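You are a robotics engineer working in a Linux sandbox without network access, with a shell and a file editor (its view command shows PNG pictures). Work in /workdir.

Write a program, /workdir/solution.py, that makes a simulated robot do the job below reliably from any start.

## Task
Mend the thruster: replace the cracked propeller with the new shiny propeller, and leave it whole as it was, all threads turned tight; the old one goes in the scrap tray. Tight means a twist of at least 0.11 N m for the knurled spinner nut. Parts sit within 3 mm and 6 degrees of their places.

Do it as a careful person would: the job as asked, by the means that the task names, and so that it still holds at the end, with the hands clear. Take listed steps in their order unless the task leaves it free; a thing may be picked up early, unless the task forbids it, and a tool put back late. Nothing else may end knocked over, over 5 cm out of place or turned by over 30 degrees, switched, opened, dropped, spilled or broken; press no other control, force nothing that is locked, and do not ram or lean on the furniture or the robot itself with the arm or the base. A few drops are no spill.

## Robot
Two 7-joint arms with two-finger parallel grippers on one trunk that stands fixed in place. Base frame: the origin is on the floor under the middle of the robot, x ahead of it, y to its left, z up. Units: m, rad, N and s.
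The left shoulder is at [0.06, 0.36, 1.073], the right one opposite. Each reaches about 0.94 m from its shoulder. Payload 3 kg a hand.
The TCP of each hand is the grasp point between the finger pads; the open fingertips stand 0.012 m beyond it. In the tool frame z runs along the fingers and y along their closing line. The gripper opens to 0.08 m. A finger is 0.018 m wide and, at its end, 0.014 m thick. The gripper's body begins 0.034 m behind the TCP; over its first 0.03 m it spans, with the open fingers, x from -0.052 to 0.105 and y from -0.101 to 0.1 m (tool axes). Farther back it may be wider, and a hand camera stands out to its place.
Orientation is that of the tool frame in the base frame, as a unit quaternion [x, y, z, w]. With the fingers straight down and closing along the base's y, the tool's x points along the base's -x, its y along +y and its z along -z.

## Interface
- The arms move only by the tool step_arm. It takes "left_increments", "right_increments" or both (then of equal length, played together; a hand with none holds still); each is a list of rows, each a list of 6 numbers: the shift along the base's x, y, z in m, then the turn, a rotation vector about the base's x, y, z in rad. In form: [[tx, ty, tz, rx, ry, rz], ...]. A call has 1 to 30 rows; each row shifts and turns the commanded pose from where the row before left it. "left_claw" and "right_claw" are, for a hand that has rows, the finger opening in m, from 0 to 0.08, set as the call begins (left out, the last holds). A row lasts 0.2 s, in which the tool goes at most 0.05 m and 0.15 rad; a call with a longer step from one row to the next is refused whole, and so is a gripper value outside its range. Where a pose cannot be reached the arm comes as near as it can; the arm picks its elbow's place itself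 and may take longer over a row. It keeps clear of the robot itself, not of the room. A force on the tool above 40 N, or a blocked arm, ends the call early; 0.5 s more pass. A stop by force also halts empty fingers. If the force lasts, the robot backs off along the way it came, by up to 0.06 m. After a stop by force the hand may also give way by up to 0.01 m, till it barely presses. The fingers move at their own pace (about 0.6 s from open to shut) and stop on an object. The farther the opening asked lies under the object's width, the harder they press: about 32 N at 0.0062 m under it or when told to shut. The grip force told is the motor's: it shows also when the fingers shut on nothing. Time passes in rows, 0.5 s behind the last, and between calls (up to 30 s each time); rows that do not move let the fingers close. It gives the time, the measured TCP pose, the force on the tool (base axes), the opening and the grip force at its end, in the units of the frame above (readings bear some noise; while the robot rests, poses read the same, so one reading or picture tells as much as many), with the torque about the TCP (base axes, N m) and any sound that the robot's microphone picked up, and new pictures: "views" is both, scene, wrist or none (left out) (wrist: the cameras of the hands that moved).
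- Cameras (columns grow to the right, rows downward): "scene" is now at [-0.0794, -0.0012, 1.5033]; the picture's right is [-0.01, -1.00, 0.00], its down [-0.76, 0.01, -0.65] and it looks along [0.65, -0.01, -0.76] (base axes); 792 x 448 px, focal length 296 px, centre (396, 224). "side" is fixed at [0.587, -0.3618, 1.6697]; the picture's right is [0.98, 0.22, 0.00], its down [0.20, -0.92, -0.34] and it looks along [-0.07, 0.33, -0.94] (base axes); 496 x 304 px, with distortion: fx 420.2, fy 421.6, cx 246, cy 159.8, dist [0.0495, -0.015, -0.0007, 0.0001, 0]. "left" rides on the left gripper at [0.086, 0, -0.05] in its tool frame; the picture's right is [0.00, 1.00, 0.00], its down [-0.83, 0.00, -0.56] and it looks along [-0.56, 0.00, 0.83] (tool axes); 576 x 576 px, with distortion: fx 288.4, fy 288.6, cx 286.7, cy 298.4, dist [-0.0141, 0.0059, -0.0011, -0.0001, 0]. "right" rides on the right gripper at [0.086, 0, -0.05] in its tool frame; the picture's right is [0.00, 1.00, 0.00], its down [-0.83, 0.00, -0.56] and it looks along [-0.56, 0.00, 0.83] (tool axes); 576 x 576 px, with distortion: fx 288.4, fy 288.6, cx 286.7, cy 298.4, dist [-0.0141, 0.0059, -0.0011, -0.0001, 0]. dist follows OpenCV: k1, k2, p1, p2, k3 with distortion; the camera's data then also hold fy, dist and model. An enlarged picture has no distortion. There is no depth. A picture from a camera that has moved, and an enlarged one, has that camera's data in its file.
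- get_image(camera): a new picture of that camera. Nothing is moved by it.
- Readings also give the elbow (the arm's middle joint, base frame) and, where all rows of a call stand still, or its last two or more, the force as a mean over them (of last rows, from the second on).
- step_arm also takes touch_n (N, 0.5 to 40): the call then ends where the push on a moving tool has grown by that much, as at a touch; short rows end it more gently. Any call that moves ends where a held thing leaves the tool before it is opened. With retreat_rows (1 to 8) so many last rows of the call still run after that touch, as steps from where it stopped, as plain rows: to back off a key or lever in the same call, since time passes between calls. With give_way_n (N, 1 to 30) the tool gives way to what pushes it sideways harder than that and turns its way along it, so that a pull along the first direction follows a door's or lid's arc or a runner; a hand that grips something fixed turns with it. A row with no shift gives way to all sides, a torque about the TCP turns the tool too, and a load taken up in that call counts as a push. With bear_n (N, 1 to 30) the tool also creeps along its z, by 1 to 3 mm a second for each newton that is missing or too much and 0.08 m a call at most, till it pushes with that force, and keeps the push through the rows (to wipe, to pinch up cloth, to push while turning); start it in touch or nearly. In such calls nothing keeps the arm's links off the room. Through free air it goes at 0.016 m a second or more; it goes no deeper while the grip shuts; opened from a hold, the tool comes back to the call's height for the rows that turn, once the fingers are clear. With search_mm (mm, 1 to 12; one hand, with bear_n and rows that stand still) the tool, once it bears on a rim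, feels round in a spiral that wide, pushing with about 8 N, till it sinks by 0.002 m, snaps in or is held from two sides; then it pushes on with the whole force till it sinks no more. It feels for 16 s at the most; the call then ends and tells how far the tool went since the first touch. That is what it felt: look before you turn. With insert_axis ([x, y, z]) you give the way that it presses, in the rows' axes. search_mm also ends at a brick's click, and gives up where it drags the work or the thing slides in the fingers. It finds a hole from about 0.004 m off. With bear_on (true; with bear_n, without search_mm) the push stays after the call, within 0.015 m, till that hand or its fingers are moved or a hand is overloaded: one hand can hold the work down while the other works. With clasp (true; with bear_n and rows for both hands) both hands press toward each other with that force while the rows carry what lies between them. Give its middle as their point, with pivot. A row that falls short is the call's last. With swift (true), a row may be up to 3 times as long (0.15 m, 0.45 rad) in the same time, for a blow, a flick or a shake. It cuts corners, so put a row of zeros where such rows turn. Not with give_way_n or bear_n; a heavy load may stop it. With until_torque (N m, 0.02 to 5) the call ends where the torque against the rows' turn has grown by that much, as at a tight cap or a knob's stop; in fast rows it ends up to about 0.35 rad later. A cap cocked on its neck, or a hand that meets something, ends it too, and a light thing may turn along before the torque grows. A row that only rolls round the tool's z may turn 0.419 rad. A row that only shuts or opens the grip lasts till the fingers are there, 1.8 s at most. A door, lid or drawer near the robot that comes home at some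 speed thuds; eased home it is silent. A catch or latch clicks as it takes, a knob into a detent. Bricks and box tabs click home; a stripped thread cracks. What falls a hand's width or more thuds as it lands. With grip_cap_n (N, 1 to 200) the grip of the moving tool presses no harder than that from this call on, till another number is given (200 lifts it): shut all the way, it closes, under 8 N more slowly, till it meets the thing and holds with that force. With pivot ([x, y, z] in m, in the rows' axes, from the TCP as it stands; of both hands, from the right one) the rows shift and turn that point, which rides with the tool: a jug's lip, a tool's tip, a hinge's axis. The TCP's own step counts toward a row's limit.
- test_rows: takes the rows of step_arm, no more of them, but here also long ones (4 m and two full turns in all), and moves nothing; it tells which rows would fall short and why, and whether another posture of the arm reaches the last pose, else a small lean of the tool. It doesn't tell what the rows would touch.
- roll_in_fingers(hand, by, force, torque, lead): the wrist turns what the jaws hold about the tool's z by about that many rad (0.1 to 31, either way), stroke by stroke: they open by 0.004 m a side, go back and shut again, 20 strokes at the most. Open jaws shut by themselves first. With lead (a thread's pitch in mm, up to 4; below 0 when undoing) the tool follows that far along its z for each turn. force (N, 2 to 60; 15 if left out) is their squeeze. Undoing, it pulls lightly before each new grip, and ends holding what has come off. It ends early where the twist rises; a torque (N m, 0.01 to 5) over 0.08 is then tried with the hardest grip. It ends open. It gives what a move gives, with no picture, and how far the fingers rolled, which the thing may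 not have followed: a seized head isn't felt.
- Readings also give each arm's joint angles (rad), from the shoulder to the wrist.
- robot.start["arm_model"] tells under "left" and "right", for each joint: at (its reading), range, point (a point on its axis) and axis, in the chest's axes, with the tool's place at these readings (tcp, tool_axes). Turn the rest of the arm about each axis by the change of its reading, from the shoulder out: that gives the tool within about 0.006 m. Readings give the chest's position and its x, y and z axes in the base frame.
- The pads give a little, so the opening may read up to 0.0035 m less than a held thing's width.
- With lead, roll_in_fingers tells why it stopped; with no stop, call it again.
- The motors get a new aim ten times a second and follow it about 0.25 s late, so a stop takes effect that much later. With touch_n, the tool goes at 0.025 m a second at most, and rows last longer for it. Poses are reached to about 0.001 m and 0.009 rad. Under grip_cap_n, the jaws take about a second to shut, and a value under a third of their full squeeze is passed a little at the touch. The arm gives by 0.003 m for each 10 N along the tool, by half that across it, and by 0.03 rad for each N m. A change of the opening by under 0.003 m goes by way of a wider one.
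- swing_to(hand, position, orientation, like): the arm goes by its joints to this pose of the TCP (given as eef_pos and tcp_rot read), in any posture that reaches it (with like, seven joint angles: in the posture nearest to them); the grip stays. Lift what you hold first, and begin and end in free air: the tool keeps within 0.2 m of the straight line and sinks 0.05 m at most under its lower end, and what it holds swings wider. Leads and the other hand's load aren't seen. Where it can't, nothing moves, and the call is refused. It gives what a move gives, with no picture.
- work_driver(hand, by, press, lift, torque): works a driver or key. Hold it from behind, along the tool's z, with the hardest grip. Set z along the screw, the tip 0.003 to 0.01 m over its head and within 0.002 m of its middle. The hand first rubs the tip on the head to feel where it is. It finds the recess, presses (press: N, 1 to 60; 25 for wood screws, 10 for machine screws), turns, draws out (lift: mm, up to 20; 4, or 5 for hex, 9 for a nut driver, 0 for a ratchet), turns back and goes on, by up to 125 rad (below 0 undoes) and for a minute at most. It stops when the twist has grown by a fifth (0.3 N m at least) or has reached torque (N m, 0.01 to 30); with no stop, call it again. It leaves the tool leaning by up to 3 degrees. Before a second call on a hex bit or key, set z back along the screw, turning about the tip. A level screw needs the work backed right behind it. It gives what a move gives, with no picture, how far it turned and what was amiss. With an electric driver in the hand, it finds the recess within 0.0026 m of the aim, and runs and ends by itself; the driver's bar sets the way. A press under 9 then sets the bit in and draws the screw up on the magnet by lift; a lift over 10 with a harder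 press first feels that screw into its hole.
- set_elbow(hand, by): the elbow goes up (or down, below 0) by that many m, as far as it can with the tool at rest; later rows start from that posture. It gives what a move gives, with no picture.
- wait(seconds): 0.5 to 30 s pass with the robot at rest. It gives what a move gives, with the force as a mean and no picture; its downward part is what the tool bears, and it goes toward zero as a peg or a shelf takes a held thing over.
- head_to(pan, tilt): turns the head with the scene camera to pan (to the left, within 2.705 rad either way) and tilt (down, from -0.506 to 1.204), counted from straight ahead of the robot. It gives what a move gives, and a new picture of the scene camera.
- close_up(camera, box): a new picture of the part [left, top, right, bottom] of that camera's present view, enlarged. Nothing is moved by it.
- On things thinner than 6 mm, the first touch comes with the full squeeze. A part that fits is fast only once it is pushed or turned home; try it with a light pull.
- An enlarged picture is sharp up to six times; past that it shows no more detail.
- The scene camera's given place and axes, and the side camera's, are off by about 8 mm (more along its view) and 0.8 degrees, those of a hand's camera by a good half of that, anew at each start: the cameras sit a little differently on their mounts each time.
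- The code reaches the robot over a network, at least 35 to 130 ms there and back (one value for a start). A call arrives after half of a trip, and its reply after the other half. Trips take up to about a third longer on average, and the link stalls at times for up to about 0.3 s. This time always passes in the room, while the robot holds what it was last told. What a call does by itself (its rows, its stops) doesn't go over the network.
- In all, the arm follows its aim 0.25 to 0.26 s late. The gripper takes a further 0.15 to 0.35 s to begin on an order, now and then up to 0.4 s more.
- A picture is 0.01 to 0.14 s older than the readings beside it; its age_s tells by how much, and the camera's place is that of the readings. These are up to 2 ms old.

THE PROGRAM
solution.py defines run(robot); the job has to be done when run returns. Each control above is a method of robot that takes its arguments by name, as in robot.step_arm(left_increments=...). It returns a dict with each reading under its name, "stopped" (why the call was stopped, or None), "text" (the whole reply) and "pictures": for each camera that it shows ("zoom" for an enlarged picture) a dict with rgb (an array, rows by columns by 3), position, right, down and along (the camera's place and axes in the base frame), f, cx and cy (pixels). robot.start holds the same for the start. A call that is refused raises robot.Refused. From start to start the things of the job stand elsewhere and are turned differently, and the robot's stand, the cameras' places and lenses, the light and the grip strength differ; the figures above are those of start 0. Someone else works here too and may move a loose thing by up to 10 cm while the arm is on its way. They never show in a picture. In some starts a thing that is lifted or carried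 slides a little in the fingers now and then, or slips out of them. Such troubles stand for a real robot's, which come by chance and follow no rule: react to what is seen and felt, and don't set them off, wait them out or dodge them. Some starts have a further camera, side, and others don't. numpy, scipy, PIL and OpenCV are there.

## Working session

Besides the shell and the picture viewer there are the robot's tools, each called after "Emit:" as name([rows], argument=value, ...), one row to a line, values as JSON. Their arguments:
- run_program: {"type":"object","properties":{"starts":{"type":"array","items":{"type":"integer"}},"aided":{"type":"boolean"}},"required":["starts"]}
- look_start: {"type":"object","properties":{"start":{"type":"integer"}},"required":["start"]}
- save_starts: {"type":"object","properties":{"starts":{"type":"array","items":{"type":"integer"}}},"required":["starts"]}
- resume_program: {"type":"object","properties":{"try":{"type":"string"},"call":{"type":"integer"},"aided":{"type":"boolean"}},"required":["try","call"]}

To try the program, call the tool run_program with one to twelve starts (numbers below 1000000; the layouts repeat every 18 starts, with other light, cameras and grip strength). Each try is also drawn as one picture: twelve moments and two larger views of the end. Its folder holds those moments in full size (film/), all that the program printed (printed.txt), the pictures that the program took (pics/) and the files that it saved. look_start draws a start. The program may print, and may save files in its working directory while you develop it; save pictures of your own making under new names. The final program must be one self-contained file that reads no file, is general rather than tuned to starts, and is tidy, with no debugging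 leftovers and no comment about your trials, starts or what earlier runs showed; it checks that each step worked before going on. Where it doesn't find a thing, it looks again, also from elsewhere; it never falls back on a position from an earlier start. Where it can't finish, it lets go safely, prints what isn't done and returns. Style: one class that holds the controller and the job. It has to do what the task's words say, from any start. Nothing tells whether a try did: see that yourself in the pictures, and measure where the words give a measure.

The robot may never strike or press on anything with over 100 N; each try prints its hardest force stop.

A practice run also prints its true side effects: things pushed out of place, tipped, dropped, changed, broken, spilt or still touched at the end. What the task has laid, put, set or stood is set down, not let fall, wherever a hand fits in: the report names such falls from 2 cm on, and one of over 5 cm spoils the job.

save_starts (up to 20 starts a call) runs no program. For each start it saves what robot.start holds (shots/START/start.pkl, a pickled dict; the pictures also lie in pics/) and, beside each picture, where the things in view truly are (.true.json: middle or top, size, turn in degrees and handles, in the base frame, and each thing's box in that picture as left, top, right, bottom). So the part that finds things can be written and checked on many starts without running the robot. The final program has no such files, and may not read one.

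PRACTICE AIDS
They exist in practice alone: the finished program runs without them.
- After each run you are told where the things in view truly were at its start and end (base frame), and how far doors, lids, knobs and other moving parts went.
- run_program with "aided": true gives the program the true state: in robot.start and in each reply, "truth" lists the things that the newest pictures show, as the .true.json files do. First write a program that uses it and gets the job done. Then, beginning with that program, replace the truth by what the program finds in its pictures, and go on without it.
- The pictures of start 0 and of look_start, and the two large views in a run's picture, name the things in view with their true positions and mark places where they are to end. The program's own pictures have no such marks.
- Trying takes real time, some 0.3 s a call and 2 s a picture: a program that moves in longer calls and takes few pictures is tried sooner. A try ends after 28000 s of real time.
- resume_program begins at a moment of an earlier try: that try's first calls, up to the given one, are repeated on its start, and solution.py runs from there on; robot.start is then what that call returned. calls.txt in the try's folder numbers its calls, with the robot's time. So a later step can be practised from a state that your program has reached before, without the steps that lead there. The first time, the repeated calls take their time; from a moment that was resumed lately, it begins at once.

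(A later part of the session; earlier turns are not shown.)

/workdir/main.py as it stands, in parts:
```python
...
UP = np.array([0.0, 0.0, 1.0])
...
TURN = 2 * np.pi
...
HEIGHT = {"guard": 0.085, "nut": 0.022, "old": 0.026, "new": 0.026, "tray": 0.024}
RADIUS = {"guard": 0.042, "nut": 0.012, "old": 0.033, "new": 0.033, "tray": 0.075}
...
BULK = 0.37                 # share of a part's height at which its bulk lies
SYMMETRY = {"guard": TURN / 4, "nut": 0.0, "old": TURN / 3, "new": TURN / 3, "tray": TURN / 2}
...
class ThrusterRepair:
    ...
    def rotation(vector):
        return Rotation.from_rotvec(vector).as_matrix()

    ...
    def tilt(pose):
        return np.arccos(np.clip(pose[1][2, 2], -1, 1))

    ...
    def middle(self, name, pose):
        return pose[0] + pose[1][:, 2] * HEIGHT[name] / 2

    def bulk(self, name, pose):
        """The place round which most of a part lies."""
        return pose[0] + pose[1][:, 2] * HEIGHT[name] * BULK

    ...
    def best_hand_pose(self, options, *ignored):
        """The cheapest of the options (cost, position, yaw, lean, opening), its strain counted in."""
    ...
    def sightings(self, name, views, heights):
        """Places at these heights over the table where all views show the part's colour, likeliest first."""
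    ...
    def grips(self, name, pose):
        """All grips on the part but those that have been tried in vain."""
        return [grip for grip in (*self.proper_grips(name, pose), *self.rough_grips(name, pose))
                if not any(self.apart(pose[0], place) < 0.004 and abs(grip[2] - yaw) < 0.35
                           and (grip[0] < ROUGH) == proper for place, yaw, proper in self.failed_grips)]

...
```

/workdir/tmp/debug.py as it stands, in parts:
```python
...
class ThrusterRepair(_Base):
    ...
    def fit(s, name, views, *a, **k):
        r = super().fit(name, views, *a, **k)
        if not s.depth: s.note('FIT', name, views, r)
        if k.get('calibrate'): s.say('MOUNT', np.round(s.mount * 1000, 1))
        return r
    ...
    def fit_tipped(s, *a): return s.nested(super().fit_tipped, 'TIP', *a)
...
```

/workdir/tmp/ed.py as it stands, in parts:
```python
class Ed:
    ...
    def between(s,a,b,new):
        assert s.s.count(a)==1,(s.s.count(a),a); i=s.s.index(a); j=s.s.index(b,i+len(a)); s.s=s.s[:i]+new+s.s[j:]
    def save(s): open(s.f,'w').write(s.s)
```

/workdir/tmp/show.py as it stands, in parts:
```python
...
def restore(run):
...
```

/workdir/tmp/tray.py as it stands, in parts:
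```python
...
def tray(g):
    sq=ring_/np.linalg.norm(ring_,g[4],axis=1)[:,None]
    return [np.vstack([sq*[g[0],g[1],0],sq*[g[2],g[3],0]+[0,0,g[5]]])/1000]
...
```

View /workdir/runs/023_start26/film.png

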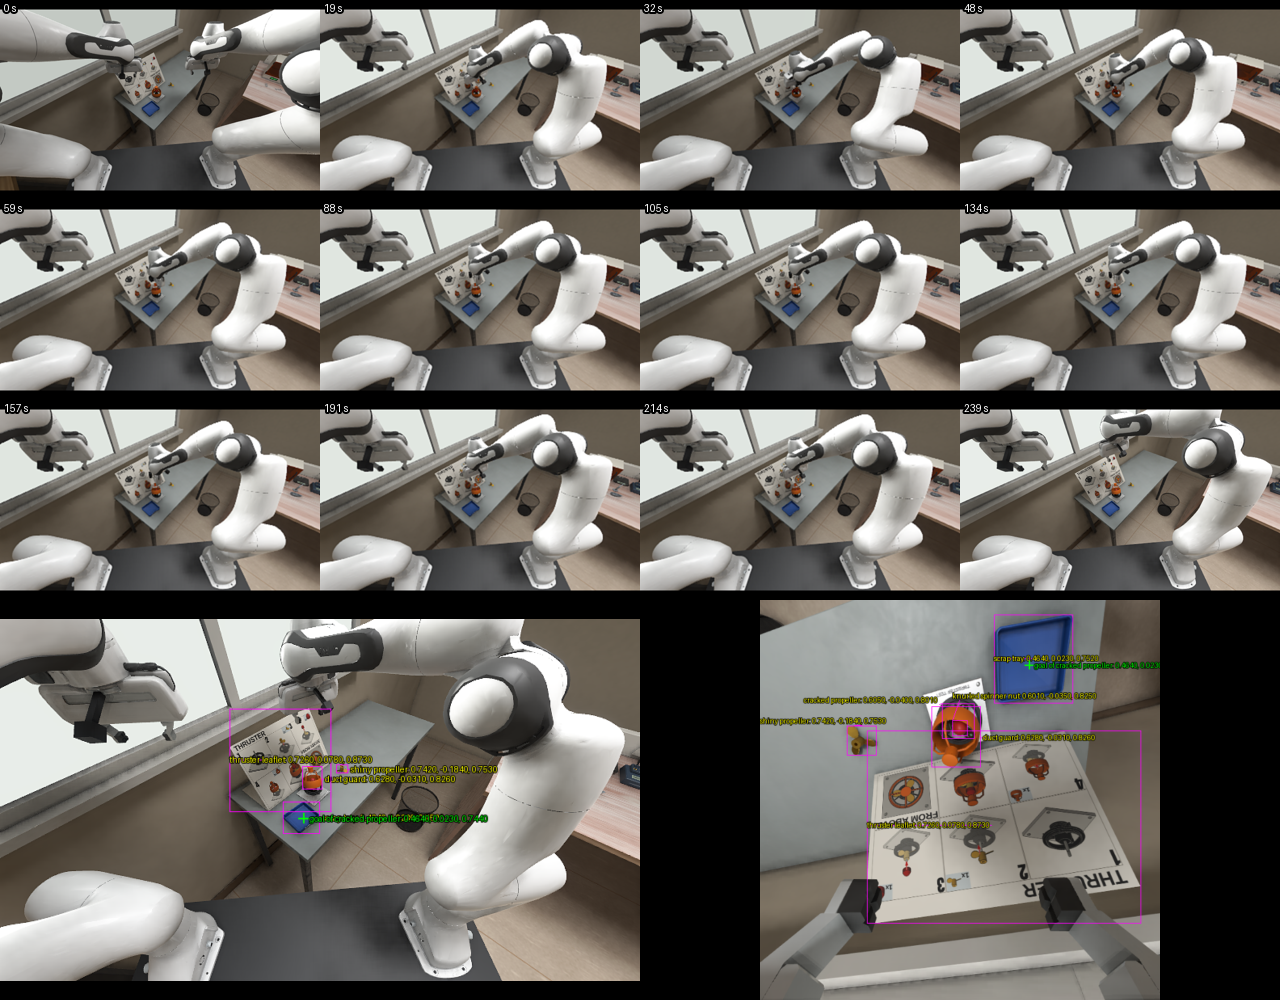

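```bash
cd /workdir; grep -v " m[0-9]" runs/023_start26/log.txt | sed -n '/DROP/,$p' | head -14 | cut -c1-170; cat tmp/show.py; python tmp/show.py 400 4 023_start26:10,11,14,15,16,17,18,19
```

```text
  48.9 DROP guard [ 0.6023 -0.0347  0.9122]
  55.8 TROUBLE the guard slipped out of the fingers
  62.4 UPR(0s) guard [10, 11] 0.14 [ 0.6121 -0.0229  0.7456] tilt 16 yaw 57 err [-24.7   0.1 -39.6] dyaw 11 ttilt 24
  62.4 TIP(5s) guard [10, 11] 0.64 [ 0.6244 -0.0314  0.8169] tilt 156 yaw 35 err [-20.6  -3.8 -47.9] dyaw -11 ttilt 24
  82.2 UPR(0s) guard [14, 15] 0.23 [ 0.6172 -0.0315  0.7799] tilt 3 yaw -3 err [-11.4  -2.7  -3.6] dyaw 41 ttilt 24
  82.2 TIP(5s) guard [14, 15] 0.61 [ 0.6243 -0.0315  0.8177] tilt 156 yaw 167 err [-20.5  -3.6 -47.2] dyaw 31 ttilt 24
  93.0 UPR(0s) guard [16, 17] 0.24 [ 0.6167 -0.0301  0.7756] tilt 7 yaw 68 err [-13.7  -3.9  -8.2] dyaw 22 ttilt 24
  93.0 TIP(5s) guard [16, 17] 0.63 [ 0.6242 -0.0312  0.8174] tilt 156 yaw 40 err [-20.7  -3.5 -47.5] dyaw -6 ttilt 24
  93.0 TROUBLE there is no room for the hand at the guard
 105.0 UPR(0s) guard [18, 19] 0.23 [ 0.6184 -0.0301  0.7765] tilt 10 yaw 2 err [-14.5  -4.8  -7.7] dyaw -44 ttilt 24
 105.0 TIP(5s) guard [18, 19] 0.64 [ 0.6242 -0.0315  0.8174] tilt 156 yaw 40 err [-20.7  -3.7 -47.4] dyaw -6 ttilt 24
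 116.1 UPR(0s) guard [20, 21] 0.24 [ 0.6188 -0.0297  0.7763] tilt 11 yaw 3 err [-14.5  -4.6  -7.9] dyaw -43 ttilt 24
 116.1 TIP(5s) guard [20, 21] 0.64 [ 0.6245 -0.0313  0.8168] tilt 156 yaw 40 err [-20.3  -3.2 -48.2] dyaw -6 ttilt 24
 116.1 TROUBLE there is no room for the hand at the guard
import sys,pickle; sys.path.insert(0,'/workdir'); sys.path.insert(0,'/workdir/tmp')
from main import *; from sheet import sheet
def restore(run):
    D=pickle.load(open(f'/workdir/runs/{run}/dump.pkl','rb')); j=ThrusterRepair.__new__(ThrusterRepair); j.shapes=j.build_shapes(); j.held=None
    for k,v in D['state'].items(): setattr(j,k,v)
    j.shoulder=lambda hand=None:np.array([0.06,0.36 if j.hand=='left' else -0.36,1.073])
    for v in D['views']: v['rgb']=cv2.imdecode(np.frombuffer(v['png'],np.uint8),1); v['masks']={}
    if 'cast' not in D['views'][0]:
        c=j.colour_cast([v for v in D['views'] if v['on_hand']][0]['rgb'])
        for v in D['views']: v['cast']=c if v['on_hand'] else j.colour_cast(D['views'][2]['rgb'])
    return j,D
def overlay(j,name,v,pose,mask=False):
    im=v['rgb'].copy()
    if mask: im[j.colour_mask(v,COLOURS[name])>0.5]//=2; im[...,2][j.colour_mask(v,COLOURS[name])>0.5]=255
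    if pose is not None:
        P,_=j.outline(name,v,pose)
        for u in j.project(v,P@pose[1].T+pose[0]).round().astype(int).tolist(): cv2.circle(im,tuple(u),1,(0,255,0),-1)
    return im
if __name__=='__main__':
    # show.py size cols run:view[:m] ...  (best fit that used this view)
    ims=[];lab=[];cache={}
    for a in sys.argv[3:]:
        run,ids,*m=a.split(':')
        if run not in cache: cache[run]=restore(run)
        j,D=cache[run]
        for i in map(int,ids.split(',')):
            F=[f for f in D['fits'] if i in f[2]]; v=D['views'][i]
            if F: f=max(F,key=lambda f:f[3]); j.mount=f[5]; ims.append(overlay(j,f[1],v,f[4],bool(m))); lab.append(f'{run[4:]} {i} {f[1]} {f[3]:.2f}')
            else: ims.append(v['rgb']); lab.append(f'{run[4:]} {i}')
    sheet(ims,'/workdir/tmp/sheet.png',int(sys.argv[2]),int(sys.argv[1]),lab)
```

View /workdir/tmp/sheet.png

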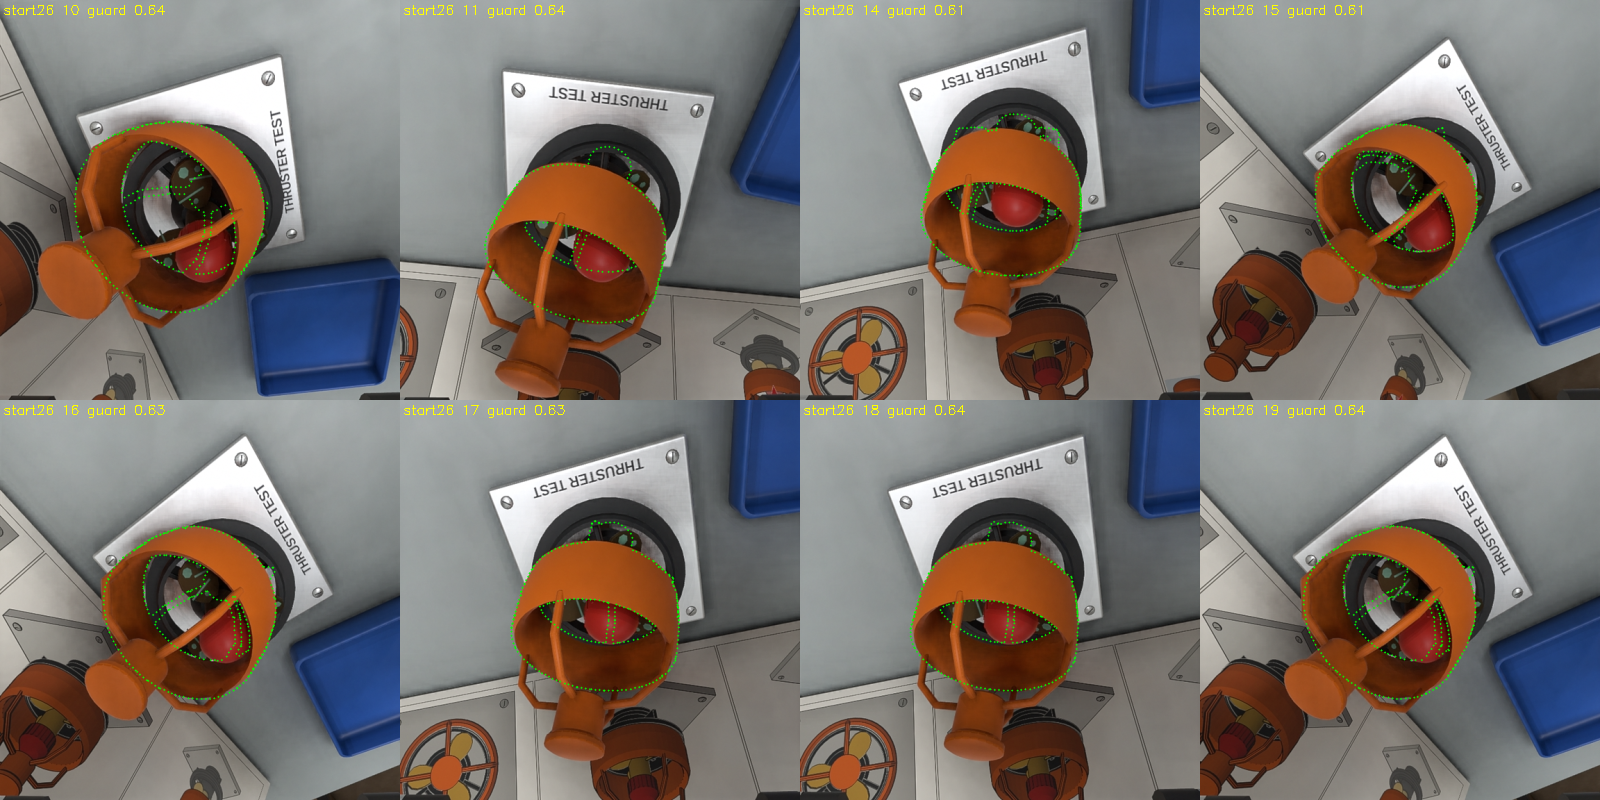

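```bash
cd /workdir; for d in runs/01[5-9]* runs/020*; do [ -f $d/log.txt ] || continue; if grep -q "slipped" $d/log.txt; then echo "== $d"; n=$(grep -n -m1 slipped $d/log.txt | cut -d: -f1); sed -n "$((n-5)),$((n))p" $d/log.txt | cut -c1-150; tail -n +$n $d/log.txt | grep -E "UPR|TIP" | head -2 | cut -c1-150; fi; done
```

```text
== runs/016_start0
 795.7  m2 [ 0.6347 -0.0003  0.8584] y-270 F [0 0 0] M 0.0 w 0.0427   
 799.0  m6 [ 0.6361 -0.      0.8289] y-270 F [0 0 0] M -0.01 w 0.0427 {'touch_n': 6}  
 801.4  m1 [ 0.6362 -0.0001  0.829 ] y-270 F [1 0 0] M -0.03 w 0.0427   
 802.6  m1 [ 0.6363 -0.0001  0.829 ] y-270 F [ 0  0 -1] M 0.0 w 0.0221   
 804.0  m2 [0.6362 0.0003 0.8523] y-270 F [-1 -1  0] M 0.04 w 0.0  the held thing left the tool; the commanded pose 
 806.6 TROUBLE the nut slipped out of the fingers
 813.5 UPR(0s) nut [38, 39] 0.00 [0.6362 0.0003 0.7406] tilt 0 yaw 0 err [  0.2   0.3 -73.4] dyaw -0 ttilt 0
 813.5 TIP(0s) nut [38, 39] 0.00 [0.6284 0.0003 0.7438] tilt 45 yaw 0 err [  0.2   0.3 -73.4] dyaw -0 ttilt 0
== runs/016_start1
 793.5  m6 [ 0.5657 -0.0702  0.827 ] y-220 F [ 0 -1  0] M 0.02 w 0.0429 {'touch_n': 6}  
 795.9  m1 [ 0.5657 -0.0705  0.8271] y-220 F [-1  1  0] M -0.01 w 0.0429   
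 796.7  m1 [ 0.5658 -0.0706  0.8282] y-220 F [0 1 0] M 0.03 w 0.0429   
 798.4  m1 [ 0.5657 -0.0704  0.828 ] y-220 F [-2 -1  0] M 0.04 w 0.0221   
 799.9  m2 [ 0.566  -0.0714  0.8506] y-220 F [0 0 0] M -0.01 w 0.0  the held thing left the tool; the commanded pose 
 802.5 TROUBLE the nut slipped out of the fingers
 810.6 UPR(0s) nut [38, 39] 0.00 [ 0.566  -0.0714  0.7404] tilt 0 yaw 0 err [ -0.   -0.4 -73.6] dyaw -0 ttilt 0
 810.6 TIP(0s) nut [38, 39] 0.00 [ 0.5582 -0.0714  0.7436] tilt 45 yaw 0 err [ -0.   -0.4 -73.6] dyaw -0 ttilt 0
== runs/016_start11
 791.3  m6 [ 0.637  -0.0006  0.8281] y-260 F [ 0  0 -1] M -0.01 w 0.0429 {'touch_n': 6}  
 793.6  m1 [ 0.6372 -0.0008  0.8282] y-260 F [ 1  0 -1] M 0.0 w 0.0429   
 794.4  m1 [0.6368 0.0002 0.8281] y-260 F [-1 -1  1] M -0.01 w 0.0429   
 796.1  m1 [ 0.6364 -0.0001  0.8281] y-260 F [-2  1  1] M -0.12 w 0.0218   
 797.5  m2 [0.6358 0.0011 0.851 ] y-260 F [0 0 0] M -0.01 w 0.0001  the held thing left the tool; the commanded pose 
 800.1 TROUBLE the nut slipped out of the fingers
 807.9 UPR(0s) nut [38, 39] 0.00 [0.6358 0.0011 0.7405] tilt 0 yaw 0 err [ -0.2   1.1 -73.5] dyaw -0 ttilt 0
 807.9 TIP(0s) nut [38, 39] 0.00 [0.628  0.0011 0.7437] tilt 45 yaw 0 err [ -0.2   1.1 -73.5] dyaw -0 ttilt 0
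== runs/016_start2
 762.6  m2 [ 0.672  -0.0359  0.8595] y90 F [-1  0  0] M -0.01 w 0.0431   
 765.9  m6 [ 0.6718 -0.0349  0.8287] y90 F [1 1 0] M 0.04 w 0.0431 {'touch_n': 6}  
 768.3  m1 [ 0.6718 -0.035   0.8287] y90 F [1 1 0] M -0.02 w 0.0431   
 770.0  m1 [ 0.6716 -0.0349  0.8287] y90 F [-1  0  0] M 0.0 w 0.0225   
 771.5  m2 [ 0.6716 -0.0365  0.8533] y90 F [ 0  0 -1] M -0.02 w 0.0  the held thing left the tool; the commanded pose 
 774.1 TROUBLE the nut slipped out of the fingers
 781.2 UPR(0s) nut [38, 39] 0.00 [ 0.6716 -0.0365  0.7405] tilt 0 yaw 0 err [ -0.4  -1.5 -73.5] dyaw -0 ttilt 0
 781.2 TIP(0s) nut [38, 39] 0.00 [ 0.6638 -0.0365  0.7437] tilt 45 yaw 0 err [ -0.4  -1.5 -73.5] dyaw -0 ttilt 0
== runs/016_start3
 858.1  m2 [ 0.637  -0.0003  0.8583] y-240 F [-1  0  0] M 0.01 w 0.0431   
 861.6  m6 [0.6361 0.0002 0.8279] y-240 F [0 0 0] M -0.01 w 0.0431 {'touch_n': 6}  
 864.1  m1 [0.6361 0.0001 0.8282] y-240 F [-1  0  0] M -0.01 w 0.0431   
 865.8  m1 [0.6364 0.0003 0.8282] y-240 F [1 1 0] M 0.03 w 0.022   
 867.3  m2 [0.6352 0.0003 0.8509] y-240 F [-1  0  1] M 0.01 w 0.0  the held thing left the tool; the commanded pose 
 870.0 TROUBLE the nut slipped out of the fingers
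 878.4 UPR(0s) nut [44, 45] 0.00 [0.6352 0.0003 0.7404] tilt 0 yaw 0 err [ -0.8   0.3 -73.6] dyaw 0 ttilt 0
 878.4 TIP(0s) nut [44, 45] 0.00 [0.6274 0.0003 0.7436] tilt 45 yaw 0 err [ -0.8   0.3 -73.6] dyaw 0 ttilt 0
== runs/016_start4
 171.9  m1 [ 0.6715 -0.0346  0.8513] y-149 F [-1  0 -1] M -0.01 w 0.0221   
 175.4  m14 [ 0.7696 -0.2109  0.8516] y-259 F [ 0 -1  0] M 0.01 w 0.0221   
 176.5 FIT nut [10] 0.69 [ 0.7682 -0.2104  0.8377] tilt 2 yaw -110 err [-0.3 -0.3  0.7] dyaw -0 ttilt 0
 177.5  m1 [ 0.7706 -0.2109  0.851 ] y-259 F [0 0 0] M 0.02 w 0.0221   
 181.7  m21 [ 0.7714 -0.2103  0.7742] y-259 F [0 0 0] M 0.01 w 0.0 {'touch_n': 3} the force on the tool changed by as much as was  
 184.3 TROUBLE the nut slipped out of the fingers
 193.4 UPR(0s) nut [11, 12] 1.00 [ 0.7709 -0.2101  0.7417] tilt 1 yaw -0 err [-0.1 -0.3  1.7] dyaw 0 ttilt 0
 222.4 UPR(0s) tray [16, 17] 0.64 [0.54   0.0506 0.7391] tilt 1 yaw 143 err [ 0.1 -0.5 -0.9] dyaw -0 ttilt 0
== runs/016_start5
 159.0  m16 [ 0.5655 -0.0703  0.8343] y-146 F [0 0 1] M -0.02 w 0.022   
 160.1  m3 [ 0.5654 -0.0703  0.838 ] y-147 F [ 1  0 -1] M -0.01 w 0.022 {'touch_n': 5}  
 160.1 SPOT nut [ 0.66 -0.19  0.  ]
 160.9  m1 [ 0.5654 -0.0716  0.8504] y-147 F [0 0 0] M -0.02 w 0.022   
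 163.3  m9 [ 0.6597 -0.1913  0.8507] y-217 F [ 1  0 -1] M 0.02 w 0.0   
 165.8 TROUBLE the nut slipped out of the fingers
 173.2 UPR(0s) nut [10, 11] 0.00 [ 0.6604 -0.1902  0.7405] tilt 0 yaw 0 err [-63.6 -50.2   0.5] dyaw -0 ttilt 0
 173.2 TIP(0s) nut [10, 11] 0.00 [ 0.6526 -0.1902  0.7437] tilt 45 yaw 0 err [-63.6 -50.2   0.5] dyaw -0 ttilt 0
== runs/016_start6
 758.5  m6 [0.6364 0.0011 0.8285] y-240 F [ 0 -1  1] M -0.02 w 0.0428 {'touch_n': 6}  
 760.9  m1 [0.6366 0.001  0.8287] y-240 F [ 0 -1  1] M -0.02 w 0.0428   
 761.7  m1 [0.6361 0.0001 0.8288] y-240 F [0 0 0] M -0.01 w 0.0428   
 763.6  m1 [0.6364 0.0003 0.8286] y-240 F [0 0 0] M 0.05 w 0.0214   
 765.1  m2 [ 0.6369 -0.0006  0.8507] y-240 F [ 0 -1  1] M 0.0 w 0.0001  the held thing left the tool; the commanded pose 
 767.7 TROUBLE the nut slipped out of the fingers
 775.6 UPR(0s) nut [38, 39] 0.00 [ 0.6369 -0.0006  0.7404] tilt 0 yaw 0 err [  0.9  -0.6 -73.6] dyaw -0 ttilt 0
 775.6 TIP(0s) nut [38, 39] 0.00 [ 0.6291 -0.0006  0.7436] tilt 45 yaw 0 err [  0.9  -0.6 -73.6] dyaw -0 ttilt 0
== runs/016_start7
 881.3  m2 [ 0.6361 -0.0003  0.8601] y-250 F [-1  0  0] M 0.0 w 0.0431   
 884.8  m6 [0.6365 0.     0.8297] y-250 F [1 0 0] M 0.0 w 0.0431 {'touch_n': 6}  
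 887.3  m1 [0.6365 0.     0.8298] y-250 F [ 0 -1 -1] M -0.01 w 0.0431   
 889.0  m1 [0.6364 0.     0.8298] y-250 F [0 1 0] M -0.02 w 0.0215   
 890.5  m2 [0.6365 0.0004 0.8517] y-250 F [-1 -1  0] M -0.01 w 0.0001  the held thing left the tool; the commanded pose 
 893.2 TROUBLE the nut slipped out of the fingers
 901.4 UPR(0s) nut [38, 39] 0.00 [0.6365 0.0004 0.7405] tilt 0 yaw 0 err [  0.5   0.4 -73.5] dyaw 0 ttilt 0
 901.4 TIP(0s) nut [38, 39] 0.00 [0.6287 0.0004 0.7437] tilt 45 yaw 0 err [  0.5   0.4 -73.5] dyaw 0 ttilt 0
== runs/016_start9
 811.9  m2 [0.5506 0.4493 0.8587] y0 F [ 1  0 -1] M 0.0 w 0.0429   
 815.2  m6 [0.5502 0.4502 0.8287] y0 F [-1  1  0] M 0.0 w 0.0429 {'touch_n': 6}  
 817.5  m1 [0.5502 0.4501 0.8284] y0 F [0 0 0] M 0.03 w 0.0429   
 818.7  m1 [0.5502 0.45   0.8284] y0 F [ 0 -1 -1] M -0.02 w 0.0218   
 820.1  m2 [0.551  0.4502 0.8514] y0 F [1 1 0] M 0.01 w 0.0  the held thing left the tool; the commanded pose 
 822.7 TROUBLE the nut slipped out of the fingers
 829.4 UPR(0s) nut [38, 39] 0.00 [0.551  0.4502 0.7404] tilt 0 yaw 0 err [  1.    0.2 -73.6] dyaw 0 ttilt 0
 829.4 TIP(0s) nut [38, 39] 0.00 [0.5432 0.4502 0.7436] tilt 45 yaw 0 err [  1.    0.2 -73.6] dyaw 0 ttilt 0
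== runs/018_start10
 246.5  m1 [ 0.7852 -0.148   0.767 ] y80 F [ 0 -1  1] M -0.04 w 0.037   
 247.3  m1 [ 0.7854 -0.1481  0.7683] y80 F [1 0 0] M 0.03 w 0.037   
 248.4  m1 [ 0.7852 -0.1482  0.768 ] y80 F [0 0 0] M 0.02 w 0.017   
 250.0  m5 [ 0.7831 -0.1506  0.8655] y80 F [0 0 0] M 0.02 w 0.017   
 252.3  m6 [0.6363 0.0009 0.8675] y34 F [-1  0 -1] M -0.02 w 0.0002  the held thing left the tool; the commanded pose ['heard: thud']
 254.8 TROUBLE the new propeller slipped out of the fingers
 261.6 UPR(0s) new [24, 25] 0.00 [0.6363 0.0008 0.7405] tilt 0 yaw 0 err [-77.8  74.9   0.5] dyaw 9 ttilt 0
 261.6 TIP(0s) new [24, 25] 0.00 [0.6271 0.0008 0.7443] tilt 45 yaw 0 err [-77.8  74.9   0.5] dyaw 9 ttilt 0
== runs/018_start17
 172.6  m16 [0.6363 0.0004 0.8342] y-145 F [ 2 -2  0] M 0.0 w 0.0219   
 173.8  m3 [ 0.6364 -0.0001  0.8381] y-145 F [-1  0  0] M 0.0 w 0.0219 {'touch_n': 5}  
 173.8 SPOT nut [ 0.516 -0.063  0.   ]
 174.7  m1 [ 0.6367 -0.0003  0.8506] y-145 F [ 1  0 -1] M 0.0 w 0.023   
 175.9  m20 [ 0.6299 -0.004   0.8547] y-157 F [ 0 -1  2] M 0.01 w 0.0  the held thing left the tool; the commanded pose 
 178.5 TROUBLE the nut slipped out of the fingers
 185.7 UPR(0s) nut [10, 11] 0.00 [ 0.6299 -0.004   0.7405] tilt 0 yaw 0 err [ -6.1  -4.  -79.5] dyaw 0 ttilt 0
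 185.7 TIP(0s) nut [10, 11] 0.00 [ 0.6221 -0.004   0.7437] tilt 45 yaw 0 err [ -6.1  -4.  -79.5] dyaw 0 ttilt 0
== runs/018_start4
 173.5  m1 [ 0.6725 -0.0356  0.8508] y-149 F [0 0 0] M 0.0 w 0.022   
 177.0  m14 [ 0.7684 -0.2162  0.8504] y-258 F [0 0 0] M -0.01 w 0.022   
 178.1 FIT nut [10] 0.75 [ 0.7683 -0.2159  0.8375] tilt 1 yaw -110 err [ 0.5 -0.2  1.5] dyaw -0 ttilt 0
 179.2  m1 [ 0.7689 -0.2165  0.8506] y-259 F [ 0  0 -1] M 0.0 w 0.022   
 181.8  m21 [ 0.7691 -0.2161  0.8088] y-259 F [0 1 0] M -0.01 w 0.0 {'touch_n': 3} the held thing left the tool; the commanded pose 
 184.4 TROUBLE the nut slipped out of the fingers
 193.1 UPR(0s) nut [11, 12] 1.00 [ 0.769  -0.216   0.7415] tilt 1 yaw -0 err [-0.  -0.3  1.5] dyaw -0 ttilt 0
 224.8 UPR(0s) tray [16, 17] 0.95 [0.5399 0.0505 0.7405] tilt 0 yaw 143 err [-0.2 -0.5  0.5] dyaw -0 ttilt 0
== runs/020_start10
 200.6  m1 [0.637  0.0007 0.817 ] y-230 F [1 1 1] M 0.0 w 0.0374   
 201.3  m1 [0.6368 0.0007 0.8153] y-230 F [0 0 0] M 0.02 w 0.0374   
 202.5  m1 [0.6364 0.0006 0.8151] y-230 F [-3  1  0] M 0.03 w 0.0168   
 202.5 GRIP old [ 0.5 -0.  26.8] [-0.  0. -1.]
 203.7  m3 [0.636  0.0005 0.8644] y-230 F [0 0 0] M 0.0 w 0.0   
 206.3 TROUBLE the cracked propeller slipped out of the fingers
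 214.1 UPR(0s) tray [14, 15] 1.00 [0.4878 0.0643 0.7414] tilt 1 yaw 125 err [ 0.9 -0.6  1.4] dyaw -0 ttilt 0
 220.5 UPR(0s) old [16, 17] 0.20 [ 0.6416 -0.0044  0.76  ] tilt 39 yaw 67 err [ -0.9   1.4 -31. ] dyaw -0 ttilt 0
== runs/020_start12
 203.9  m1 [ 0.6364 -0.0006  0.8159] y80 F [0 0 0] M 0.02 w 0.0367   
 205.1  m1 [ 0.6365 -0.0005  0.816 ] y80 F [0 0 0] M -0.02 w 0.0173   
 205.1 GRIP old [-0.2  0.1 27.5] [ 0.01 -0.01 -1.  ]
 206.3  m3 [ 0.6353 -0.001   0.8653] y80 F [ 0  0 -1] M 0.03 w 0.0173   
 207.9  m5 [0.4654 0.0628 0.8654] y80 F [0 0 0] M 0.0 w 0.0   ['heard: thud']
 210.5 TROUBLE the cracked propeller slipped out of the fingers
 218.4 UPR(0s) tray [14, 15] 0.95 [0.465  0.0644 0.7416] tilt 1 yaw -30 err [ 0.1 -0.5  1.6] dyaw -0 ttilt 0
 224.2 UPR(0s) old [16, 17] 0.00 [0.4655 0.0641 0.7405] tilt 0 yaw 0 err [-74.9  36.    0.5] dyaw 20 ttilt 0
== runs/020_start19
 236.3  m1 [ 0.72   -0.2438  0.7683] y60 F [0 1 0] M -0.04 w 0.0371   
 237.1  m1 [ 0.7207 -0.244   0.7671] y60 F [0 0 0] M -0.01 w 0.0371   
 238.4  m1 [ 0.7206 -0.244   0.7671] y60 F [ 0 -1 -1] M 0.01 w 0.0172   
 238.4 GRIP new [-0.1  0.  26.6] [ 0. -0. -1.]
 240.1  m5 [ 0.7209 -0.2435  0.8649] y60 F [0 0 0] M -0.01 w 0.0   
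 242.7 TROUBLE the new propeller slipped out of the fingers
 250.2 UPR(0s) new [23, 24] 0.96 [ 0.7216 -0.2428  0.7399] tilt 0 yaw 31 err [-0.8  0.1 -0.1] dyaw -1 ttilt 0
 286.1 UPR(0s) nut [29, 30] 1.00 [ 0.459  -0.1519  0.7411] tilt 0 yaw -0 err [-1.   0.   1.1] dyaw -0 ttilt 0
== runs/020_start23
 236.9  m1 [ 0.6402 -0.2701  0.7675] y-260 F [-1  1  0] M 0.0 w 0.0373   
 237.6  m1 [ 0.6406 -0.2697  0.7676] y-260 F [0 0 0] M 0.02 w 0.0373   
 238.8  m1 [ 0.6407 -0.2695  0.7676] y-260 F [-1  0  0] M -0.01 w 0.0166   
 238.8 GRIP new [ 0.3 -0.1 27.3] [-0.  0. -1.]
 240.8  m5 [ 0.6405 -0.2695  0.864 ] y-260 F [0 0 0] M 0.0 w 0.0002  the held thing left the tool; the commanded pose 
 243.4 TROUBLE the new propeller slipped out of the fingers
 250.1 UPR(0s) new [23, 24] 0.96 [ 0.6403 -0.2692  0.7402] tilt 0 yaw 89 err [ 0.  -0.   0.2] dyaw 0 ttilt 0
 272.4 UPR(0s) new [27, 28] 0.00 [ 0.64   -0.2689  0.7403] tilt 0 yaw 0 err [-41.   93.5   0.3] dyaw 55 ttilt 180
== runs/020_start25
 303.7  m1 [ 0.7059 -0.1982  0.7532] y30 F [ 0  0 -1] M -0.01 w 0.043   
 304.9  m1 [ 0.7057 -0.198   0.7525] y30 F [ 0 -1  0] M 0.02 w 0.0222   
 304.9 GRIP nut [-0.1 -0.  12.3] [-0.  0. -1.]
 306.6  m5 [ 0.7053 -0.1985  0.8507] y30 F [-1 -1 -1] M -0.01 w 0.0222   
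 308.5  m6 [ 0.6441 -0.0129  0.8469] y40 F [-1  1 -1] M 0.0 w 0.0  the held thing left the tool; the commanded pose ['heard: thud']
 311.1 TROUBLE the nut slipped out of the fingers
 319.0 UPR(0s) nut [29, 30] 0.00 [ 0.6441 -0.0128  0.7402] tilt 0 yaw 0 err [-57.9 152.2   0.2] dyaw -0 ttilt 95
 319.0 TIP(0s) nut [29, 30] 0.00 [ 0.6363 -0.0128  0.7434] tilt 45 yaw 0 err [-57.9 152.2   0.2] dyaw -0 ttilt 95
```

```bash
cd /workdir; cat tmp/ed.py; grep -v " m[0-9]" runs/023_start32/log.txt | sed -n '/DROP old/,/STEP refit_nut/p' | sed -E 's/ +/ /g' | cut -c1-135 | grep -v "^.*UPR.* 0\.[0-4]" | head -70
```

```text
class Ed:
    def __init__(s,f='/workdir/main.py'): s.f=f; s.s=open(f).read()
    def __call__(s,a,b):
        assert s.s.count(a)==1,(s.s.count(a),a)
        s.s=s.s.replace(a,b)
    def between(s,a,b,new):
        assert s.s.count(a)==1,(s.s.count(a),a); i=s.s.index(a); j=s.s.index(b,i+len(a)); s.s=s.s[:i]+new+s.s[j:]
    def save(s): open(s.f,'w').write(s.s)
 284.2 DROP old [0.6729 0.0359 0.8646]
 291.1 TROUBLE the cracked propeller slipped out of the fingers
 303.4 TIP(0s) old [26, 27] 0.00 [0.522 0.083 0.7404] tilt 0 yaw 0 err [-70.9 -48.2 0.4] dyaw -1 ttilt 180
 319.7 TIP(2s) old [30, 31] 0.97 [0.5916 0.1306 0.7666] tilt 180 yaw 1 err [-1.4 -0.6 0.6] dyaw 0 ttilt 180
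 319.7 APPROACH old tilt 180 yaw -170 lean -25 open 32 proper
 325.2 UPR(0s) guard [32] 0.98 [ 0.585 -0.0631 0.7404] tilt 0 yaw 45 err [ 0. -1.1 0.9] dyaw -0 ttilt 0
 332.1 FIT old [33] 0.91 [0.5919 0.1305 0.7666] tilt 180 yaw 121 err [-1.1 -0.8 0.6] dyaw 0 ttilt 180
 334.1 TROUBLE the hand met something beside the cracked propeller
 348.5 TIP(2s) old [36, 37] 0.93 [0.5828 0.1362 0.7618] tilt 121 yaw 115 err [-1.2 -0. 2.1] dyaw -24 ttilt 123
 348.5 APPROACH old tilt 121 yaw 12 lean 10 open 32 proper
 359.4 FIT old [39] 0.75 [0.5831 0.1363 0.7618] tilt 121 yaw 112 err [-0.9 -0.5 2.1] dyaw -27 ttilt 123
 361.5 TROUBLE the hand met something beside the cracked propeller
 376.1 TIP(2s) old [42, 43] 0.89 [0.5878 0.1393 0.7651] tilt 138 yaw 124 err [-0.8 -0.1 0.4] dyaw -8 ttilt 138
 376.1 APPROACH old tilt 138 yaw 30 lean 0 open 37 ROUGH
 389.4 FIT old [45] 0.96 [0.5882 0.1393 0.7651] tilt 138 yaw 125 err [-0.4 0.1 0.4] dyaw -7 ttilt 138
 393.0 FIT old [46] 0.89 [0.5887 0.14 0.7651] tilt 138 yaw 125 err [0.1 0.7 0.4] dyaw -7 ttilt 138
 398.0 GRIP old [4.2 6.5 0.7] [-0.45 -0.48 0.75]
 400.5 DROP old [0.5649 0.1178 0.8033]
 408.3 TROUBLE the cracked propeller slipped out of the fingers
 422.0 TIP(0s) old [49, 50] 0.00 [0.5093 0.0751 0.7267] tilt 0 yaw 0 err [-106.5 -45.3 -19.3] dyaw -45 ttilt 123
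 436.4 TIP(2s) old [53, 54] 0.94 [0.622 0.1167 0.7624] tilt 124 yaw 164 err [-3.5 1.1 -3.8] dyaw -1 ttilt 123
 436.4 APPROACH old tilt 124 yaw 60 lean 0 open 41 ROUGH
 449.1 FIT old [56] 0.97 [0.622 0.1165 0.7624] tilt 124 yaw 50 err [-3.5 0.9 -3.8] dyaw 5 ttilt 123
 452.8 FIT old [57] 0.83 [0.6223 0.1166 0.7624] tilt 124 yaw 50 err [-3.2 1. -3.8] dyaw 5 ttilt 123
 457.6 GRIP old [ -0.5 -10.3 0.7] [0.05 0.83 0.55]
 463.5 FIT old [58] 0.82 [0.5038 0.0901 0.8088] tilt 110 yaw -32 err [ 0.7 1.4 -3.7] dyaw 50 ttilt 111
 463.5 FIT old [58] 0.63 [0.5047 0.0904 0.8037] tilt 112 yaw -21 err [ 1.9 1.6 -9.2] dyaw -59 ttilt 111
 463.5 GRIP old [ -0.5 -10.3 0.7] [0.05 0.83 0.55]
 482.5 TIP(2s) old [62, 63] 0.72 [0.4835 0.0971 0.7663] tilt 124 yaw 166 err [ 0.4 2.2 -3.9] dyaw -19 ttilt 123
 498.9 TIP(2s) old [66, 67] 0.67 [0.4836 0.0971 0.7666] tilt 124 yaw 166 err [ 0.6 2.2 -3.6] dyaw -19 ttilt 123
 506.9 TIP(2s) old [68, 69] 0.26 [ 0.5558 -0.0395 0.7514] tilt 114 yaw 111 err [ 77.1 -138.2 -17. ] dyaw 46 ttilt 123
 514.5 TIP(2s) old [70, 71] 0.26 [ 0.599 -0.0628 0.8124] tilt 132 yaw 61 err [ 99.9 -166.1 40.7] dyaw -4 ttilt 123
 514.5 TROUBLE the cracked propeller is not in the tray
 530.7 TIP(2s) old [74, 75] 0.66 [0.4836 0.0972 0.766 ] tilt 124 yaw 166 err [ 0.5 2.3 -4.2] dyaw -19 ttilt 123
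 530.7 APPROACH old tilt 124 yaw -126 lean 15 open 32 proper
 541.1 FIT old [77] 0.50 [0.4835 0.0963 0.766 ] tilt 124 yaw -50 err [ 0.5 1.5 -4.2] dyaw 5 ttilt 123
 544.5 FIT old [78] 0.54 [0.4837 0.0961 0.766 ] tilt 124 yaw -49 err [ 0.3 2.4 -4.2] dyaw 4 ttilt 123
 548.8 GRIP old [-20.7 -0. -0.5] [0.95 0. 0.32]
 555.5 FIT old [79] 0.96 [0.5069 0.0886 0.7954] tilt 58 yaw 54 err [ 1.7 -2.5 -4.7] dyaw -13 ttilt 58
 555.5 FIT old [79] 0.51 [0.5081 0.088 0.789 ] tilt 54 yaw 56 err [ 3.2 -3.6 -10.3] dyaw -11 ttilt 58
 555.5 GRIP old [-20.9 -0. -0.1] [0.95 0. 0.3 ]
 574.7 TIP(2s) old [83, 84] 0.89 [0.5086 0.0895 0.7442] tilt 1 yaw 76 err [-0.9 -0.7 0.2] dyaw -1 ttilt 0
 574.7 STEP fit_new_propeller table 0.7404 axis [0.67169436 0.03543815 0. ]
 583.1 APPROACH new tilt 0 yaw -210 lean -5 open 32 proper
 586.0 UPR(0s) guard [87] 0.99 [ 0.5835 -0.0625 0.7404] tilt 0 yaw 45 err [-1.5 -0.5 0.9] dyaw -0 ttilt 0
 592.1 FIT new [88] 1.00 [ 0.7006 -0.1114 0.7404] tilt 0 yaw 35 err [-0.8 -0.4 0.4] dyaw 0 ttilt 0
 595.7 FIT new [89] 0.99 [ 0.7005 -0.1111 0.7404] tilt 0 yaw 35 err [-1. -0.1 0.4] dyaw 0 ttilt 0
 599.2 GRIP new [-1.8 -0. 27.5] [ 0.09 0. -1. ]
 599.2 SPOT new [0.589 0.017 0. ]
 600.9 DROP new [ 0.6993 -0.1106 0.8662]
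 609.4 TROUBLE the new propeller slipped out of the fingers
 616.1 TIP(0s) new [90, 91] 0.24 [ 0.6096 -0.0392 0.7892] tilt 127 yaw 37 err [-58. 87.7 28.3] dyaw 32 ttilt 0
 631.4 UPR(0s) new [94, 95] 0.94 [ 0.6746 -0.1338 0.7406] tilt 0 yaw 6 err [-0.9 -0.3 0.6] dyaw 1 ttilt 0
 631.4 APPROACH new tilt 0 yaw -90 lean 0 open 32 proper
 633.7 UPR(0s) guard [96] 0.96 [ 0.5839 -0.0631 0.7404] tilt 0 yaw 45 err [-1.1 -1.1 0.9] dyaw 0 ttilt 0
 639.9 FIT new [97] 0.99 [ 0.6747 -0.134 0.7404] tilt 0 yaw 126 err [-0.8 -0.4 0.4] dyaw 1 ttilt 0
 643.5 FIT new [98] 0.95 [ 0.6748 -0.1341 0.7404] tilt 0 yaw 126 err [-0.8 -0.5 0.4] dyaw 1 ttilt 0
 647.6 GRIP new [ 0.1 -0. 27.9] [ 0. 0. -1.]
 652.2 FIT new [99] 0.78 [0.6692 0.0345 0.8377] tilt 1 yaw 76 err [-0.4 0.1 0.6] dyaw 1 ttilt 0
 652.2 FIT new [99] 0.81 [0.6697 0.0348 0.8375] tilt 0 yaw 76 err [-0.2 0.2 0.5] dyaw 1 ttilt 0
 652.2 GRIP new [ 0.1 -0. 27.9] [ 0. 0. -1.]
 662.6 FIT new [100] 0.83 [0.6715 0.0355 0.7891] tilt 2 yaw 75 err [-0.1 0.2 1. ] dyaw 1 ttilt 0
 662.6 FIT new [100] 0.84 [0.6715 0.0355 0.789 ] tilt 2 yaw 75 err [-0.1 0.2 1. ] dyaw 1 ttilt 0
 662.6 GRIP new [ 0.1 -0. 27.9] [-0. 0. -1.]
 665.8 STEP refit_nut table 0.7404 axis [0.67169436 0.03543815 0. ]
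```

```bash
cd /workdir; cat > tmp/e1.py <<'EOF'
import sys; sys.path.insert(0,'/workdir/tmp')
from ed import Ed
e=Ed()
e.between('''    def fit_tipped(self, name, views, place):''','''    def sightings(''','''    def fit_tipped(self, name, views, place):
        """The best fit of a part that lies any way round; last it is tried the other way up."""
        rolls = [self.rotation(UP * roll) for roll in np.arange(0, SYMMETRY[name] or 0.1, TURN / 8)]

        def best(starts):
            return max((self.fit(name, views, (position, axes @ roll), (0.02, 0.02, 0.5, 0.5), 0.6 * RADIUS[name])
                        for position, axes in starts for roll in rolls), key=lambda result: result[0])

        ways = [Rotation.from_euler("ZY", [heading, tilt]).as_matrix() for tilt in np.radians([0, 45, 90, 135, 180])
                for heading in np.arange(8 if 0 < tilt < 3 else 1) * TURN / 8]
        first = best((place - axes[:, 2] * HEIGHT[name] * BULK, axes) for axes in ways)
        foot, axes = first[1]
        flipped = best((foot + axes[:, 2] * HEIGHT[name] * share, axes * [1, -1, -1]) for share in (BULK, 2 * BULK))
        return max(first, flipped, key=lambda result: result[0])

''')
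e('''        offset = (old[0] - tray[0]) @ tray[1]
''','''        offset = (self.bulk("old", old) - tray[0]) @ tray[1]
''')
e.save()
EOF
python tmp/e1.py; cat > tmp/t1.py <<'EOF'
import sys; sys.path.insert(0,'/workdir/tmp')
from show import *
import time
j,D=restore('023_start26')
for ids in ([10,11],[14,15],[16,17]):
    V=[D['views'][i] for i in ids]; f=[f for f in D['fits'] if f[2]==ids][0]; j.mount=f[5]
    for place in (np.array([0.61,-0.03,0.772]), np.array([0.62,-0.03,0.80])):
        t=time.time(); s,p=j.fit_tipped('guard',V,place); print(ids,round(s,2),j.middle('guard',p).round(4),np.degrees(j.tilt(p)).round(),round(time.time()-t,1))
j.poses['guard']=p; j.yaw=0; j.failed_grips=[]
c,*h=j.best_hand_pose(j.grips('guard',p),'guard'); print(c,h)
EOF
python tmp/t1.py
```

```text
[10, 11] 0.65 [ 0.6075 -0.0349  0.7779] 156.0 4.5
[10, 11] 0.63 [ 0.6074 -0.0344  0.7785] 156.0 4.1
[14, 15] 0.87 [ 0.6288 -0.0309  0.827 ] 24.0 4.1
[14, 15] 0.87 [ 0.6288 -0.0309  0.8268] 24.0 4.0
[16, 17] 0.84 [ 0.6286 -0.0307  0.827 ] 24.0 4.1
[16, 17] 0.83 [ 0.6287 -0.0306  0.8267] 24.0 3.9
1.032856193040475 [array([ 0.64352178, -0.02837543,  0.86103077]), np.float64(0.15192750437743574), np.float64(-0.3490658503988659), 0.04]
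```

```bash
cd /workdir; cat > tmp/t1.py <<'EOF'
import sys; sys.path.insert(0,'/workdir/tmp')
from show import *
import time
j,D=restore('023_start26')
for ids in ([10,11],[14,15],[16,17]):
    V=[D['views'][i] for i in ids]; f=[f for f in D['fits'] if f[2]==ids][-1]; j.mount=f[5]
    foot,axes=f[4]
    for reach in (0.025,0.012,0.006):
        R=[j.fit('guard',V,(foot+axes[:,2]*0.085*BULK,axes*[1,-1,-1]@j.rotation(UP*r)),(0.02,0.02,.5,.5),reach) for r in np.arange(0,1.5,TURN/8)]
        print(ids,reach,[(round(s,2),np.degrees(j.tilt(p)).round()) for s,p in R])
EOF
python tmp/t1.py
```

```text
[10, 11] 0.025 [(np.float64(0.84), np.float64(24.0)), (np.float64(0.6), np.float64(24.0))]
[10, 11] 0.012 [(np.float64(0.64), np.float64(24.0)), (np.float64(0.62), np.float64(24.0))]
[10, 11] 0.006 [(np.float64(0.64), np.float64(24.0)), (np.float64(0.6), np.float64(24.0))]
[14, 15] 0.025 [(np.float64(0.66), np.float64(24.0)), (np.float64(0.87), np.float64(24.0))]
[14, 15] 0.012 [(np.float64(0.64), np.float64(24.0)), (np.float64(0.65), np.float64(24.0))]
[14, 15] 0.006 [(np.float64(0.64), np.float64(24.0)), (np.float64(0.63), np.float64(24.0))]
[16, 17] 0.025 [(np.float64(0.84), np.float64(24.0)), (np.float64(0.62), np.float64(24.0))]
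[16, 17] 0.012 [(np.float64(0.84), np.float64(24.0)), (np.float64(0.61), np.float64(24.0))]
[16, 17] 0.006 [(np.float64(0.61), np.float64(24.0)), (np.float64(0.61), np.float64(24.0))]
```

```bash
cd /workdir; cat > tmp/e1.py <<'EOF'
import sys; sys.path.insert(0,'/workdir/tmp')
from ed import Ed
e=Ed()
e.between('''    def fit_tipped(self, name, views, place):''','''    def sightings(''','''    def fit_tipped(self, name, views, place):
        """The best fit of a part that lies any way round; that is then tried finely rolled, and the other way up."""
        def best(starts, roll_step):
            return max((self.fit(name, views, (position, axes @ self.rotation(UP * roll)),
                                 (0.02, 0.02, 0.5, 0.5), reach=0.6 * RADIUS[name])
                        for position, axes in starts for roll in np.arange(0, SYMMETRY[name] or 0.1, roll_step)),
                       key=lambda result: result[0])

        ways = [Rotation.from_euler("ZY", [heading, tilt]).as_matrix() for tilt in np.radians([0, 45, 90, 135, 180])
                for heading in np.arange(8 if 0 < tilt < 3 else 1) * TURN / 8]
        _, (foot, axes) = best([(place - axes[:, 2] * HEIGHT[name] * BULK, axes) for axes in ways], TURN / 8)
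        flipped = [(foot + axes[:, 2] * HEIGHT[name] * share, axes * [1, -1, -1]) for share in (BULK, 2 * BULK)]
        return best([(foot, axes)] + flipped, TURN / 24)

''')
e.save()
EOF
python tmp/e1.py; cat > tmp/t1.py <<'EOF'
import sys; sys.path.insert(0,'/workdir/tmp')
from show import *
import time,glob,os
for run in sorted(glob.glob('/workdir/runs/023*')):
    j,D=restore(os.path.basename(run)); n=0
    for f in D['fits']:
        if f[0].startswith('TIP') and f[3]>0.5 and n<4:
            n+=1; V=[D['views'][i] for i in f[2]]; j.mount=f[5]; name=f[1]
            s,p=j.fit_tipped(name,V,j.bulk(name,f[4])+[0.004,-0.004,0.003]); t=f[6]
            print(run[-7:],name,f[2],'was %.2f %3.0f now %.2f %3.0f true %s'%(f[3],np.degrees(j.tilt(f[4])),s,np.degrees(j.tilt(p)),t['tilt']),np.round(1000*(j.middle(name,p)-t['centre'])))
EOF
python tmp/t1.py
```

```text
start23 old [43, 44] was 0.96   0 now 0.96   0 true 0 [-5.  3.  1.]
start23 old [50, 51] was 0.87   0 now 0.87   0 true 0 [-5.  4.  0.]
start23 nut [73, 74] was 1.00  95 now 1.00  95 true 95 [-0.  0.  1.]
start23 nut [80, 81] was 1.00   0 now 1.00   0 true 0 [-1.  0.  1.]
start26 guard [10, 11] was 0.64 156 now 0.84  24 true 24 [1. 0. 1.]
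start26 guard [14, 15] was 0.61 156 now 0.87  24 true 24 [1. 0. 1.]
start26 guard [16, 17] was 0.63 156 now 0.85  24 true 24 [1. 0. 1.]
start26 guard [18, 19] was 0.64 156 now 0.85  24 true 24 [1. 0. 1.]
start27 old [31, 32] was 0.87   0 now 0.87   0 true 0 [-5.  2.  1.]
start27 old [40, 41] was 0.88   0 now 0.88   0 true 0 [-6.  2.  0.]
start27 new [47, 48] was 0.66  64 now 0.85  62 true 61 [ 1.  6. -3.]
start27 new [51, 52] was 0.82  63 now 0.82  62 true 61 [ 1.  5. -4.]
start29 nut [16, 17] was 0.82   1 now 0.82   1 true 0 [-1. -1.  1.]
start29 nut [18, 19] was 0.82   1 now 0.82   1 true 0 [-1. -1.  1.]
start29 old [46, 47] was 0.94  24 now 0.94  24 true 23 [-4.  4.  1.]
start29 old [55, 56] was 0.81   0 now 0.81   0 true 0 [-6.  2.  1.]
start30 guard [10, 11] was 0.62 180 now 0.89   0 true 0 [-0. -1. -0.]
start30 guard [16, 17] was 0.85   0 now 0.86   0 true 0 [-0. -1. -0.]
start30 old [31, 32] was 0.82   0 now 0.81   0 true 0 [-4.  4.  1.]
start30 guard [53, 54] was 0.58 178 now 0.90   0 true 0 [ 0. -1.  0.]
start32 nut [16, 17] was 1.00   1 now 1.00   1 true 0 [-1.  1.  1.]
start32 old [30, 31] was 0.97 180 now 0.97 180 true 180 [2. 5. 1.]
start32 old [36, 37] was 0.93 121 now 0.92 123 true 123 [-0.  6.  2.]
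start32 old [42, 43] was 0.89 138 now 0.89 139 true 138 [1. 6. 0.]
start35 old [22, 23] was 0.87   0 now 0.87   0 true 0 [-4.  3.  1.]
start36 nut [16, 17] was 1.00   2 now 1.00   2 true 0 [-0. -0.  1.]
start36 nut [22, 23] was 1.00  96 now 1.00  95 true 95 [-1. -0.  1.]
start36 nut [24, 25] was 1.00  95 now 1.00  95 true 95 [-1. -0.  0.]
start36 nut [33, 34] was 1.00  94 now 1.00  94 true 95 [-1. -0.  1.]
start37 guard [21, 22] was 0.99   0 now 0.99   0 true 0 [-0.  0.  1.]
start38 old [26, 27] was 0.92 167 now 0.92 167 true 167 [-5.  3.  1.]
start38 old [36, 37] was 0.90 180 now 0.90 180 true 180 [5. 2. 0.]
start38 old [62, 63] was 0.90 180 now 0.90 180 true 180 [ 5.  2. -0.]
```

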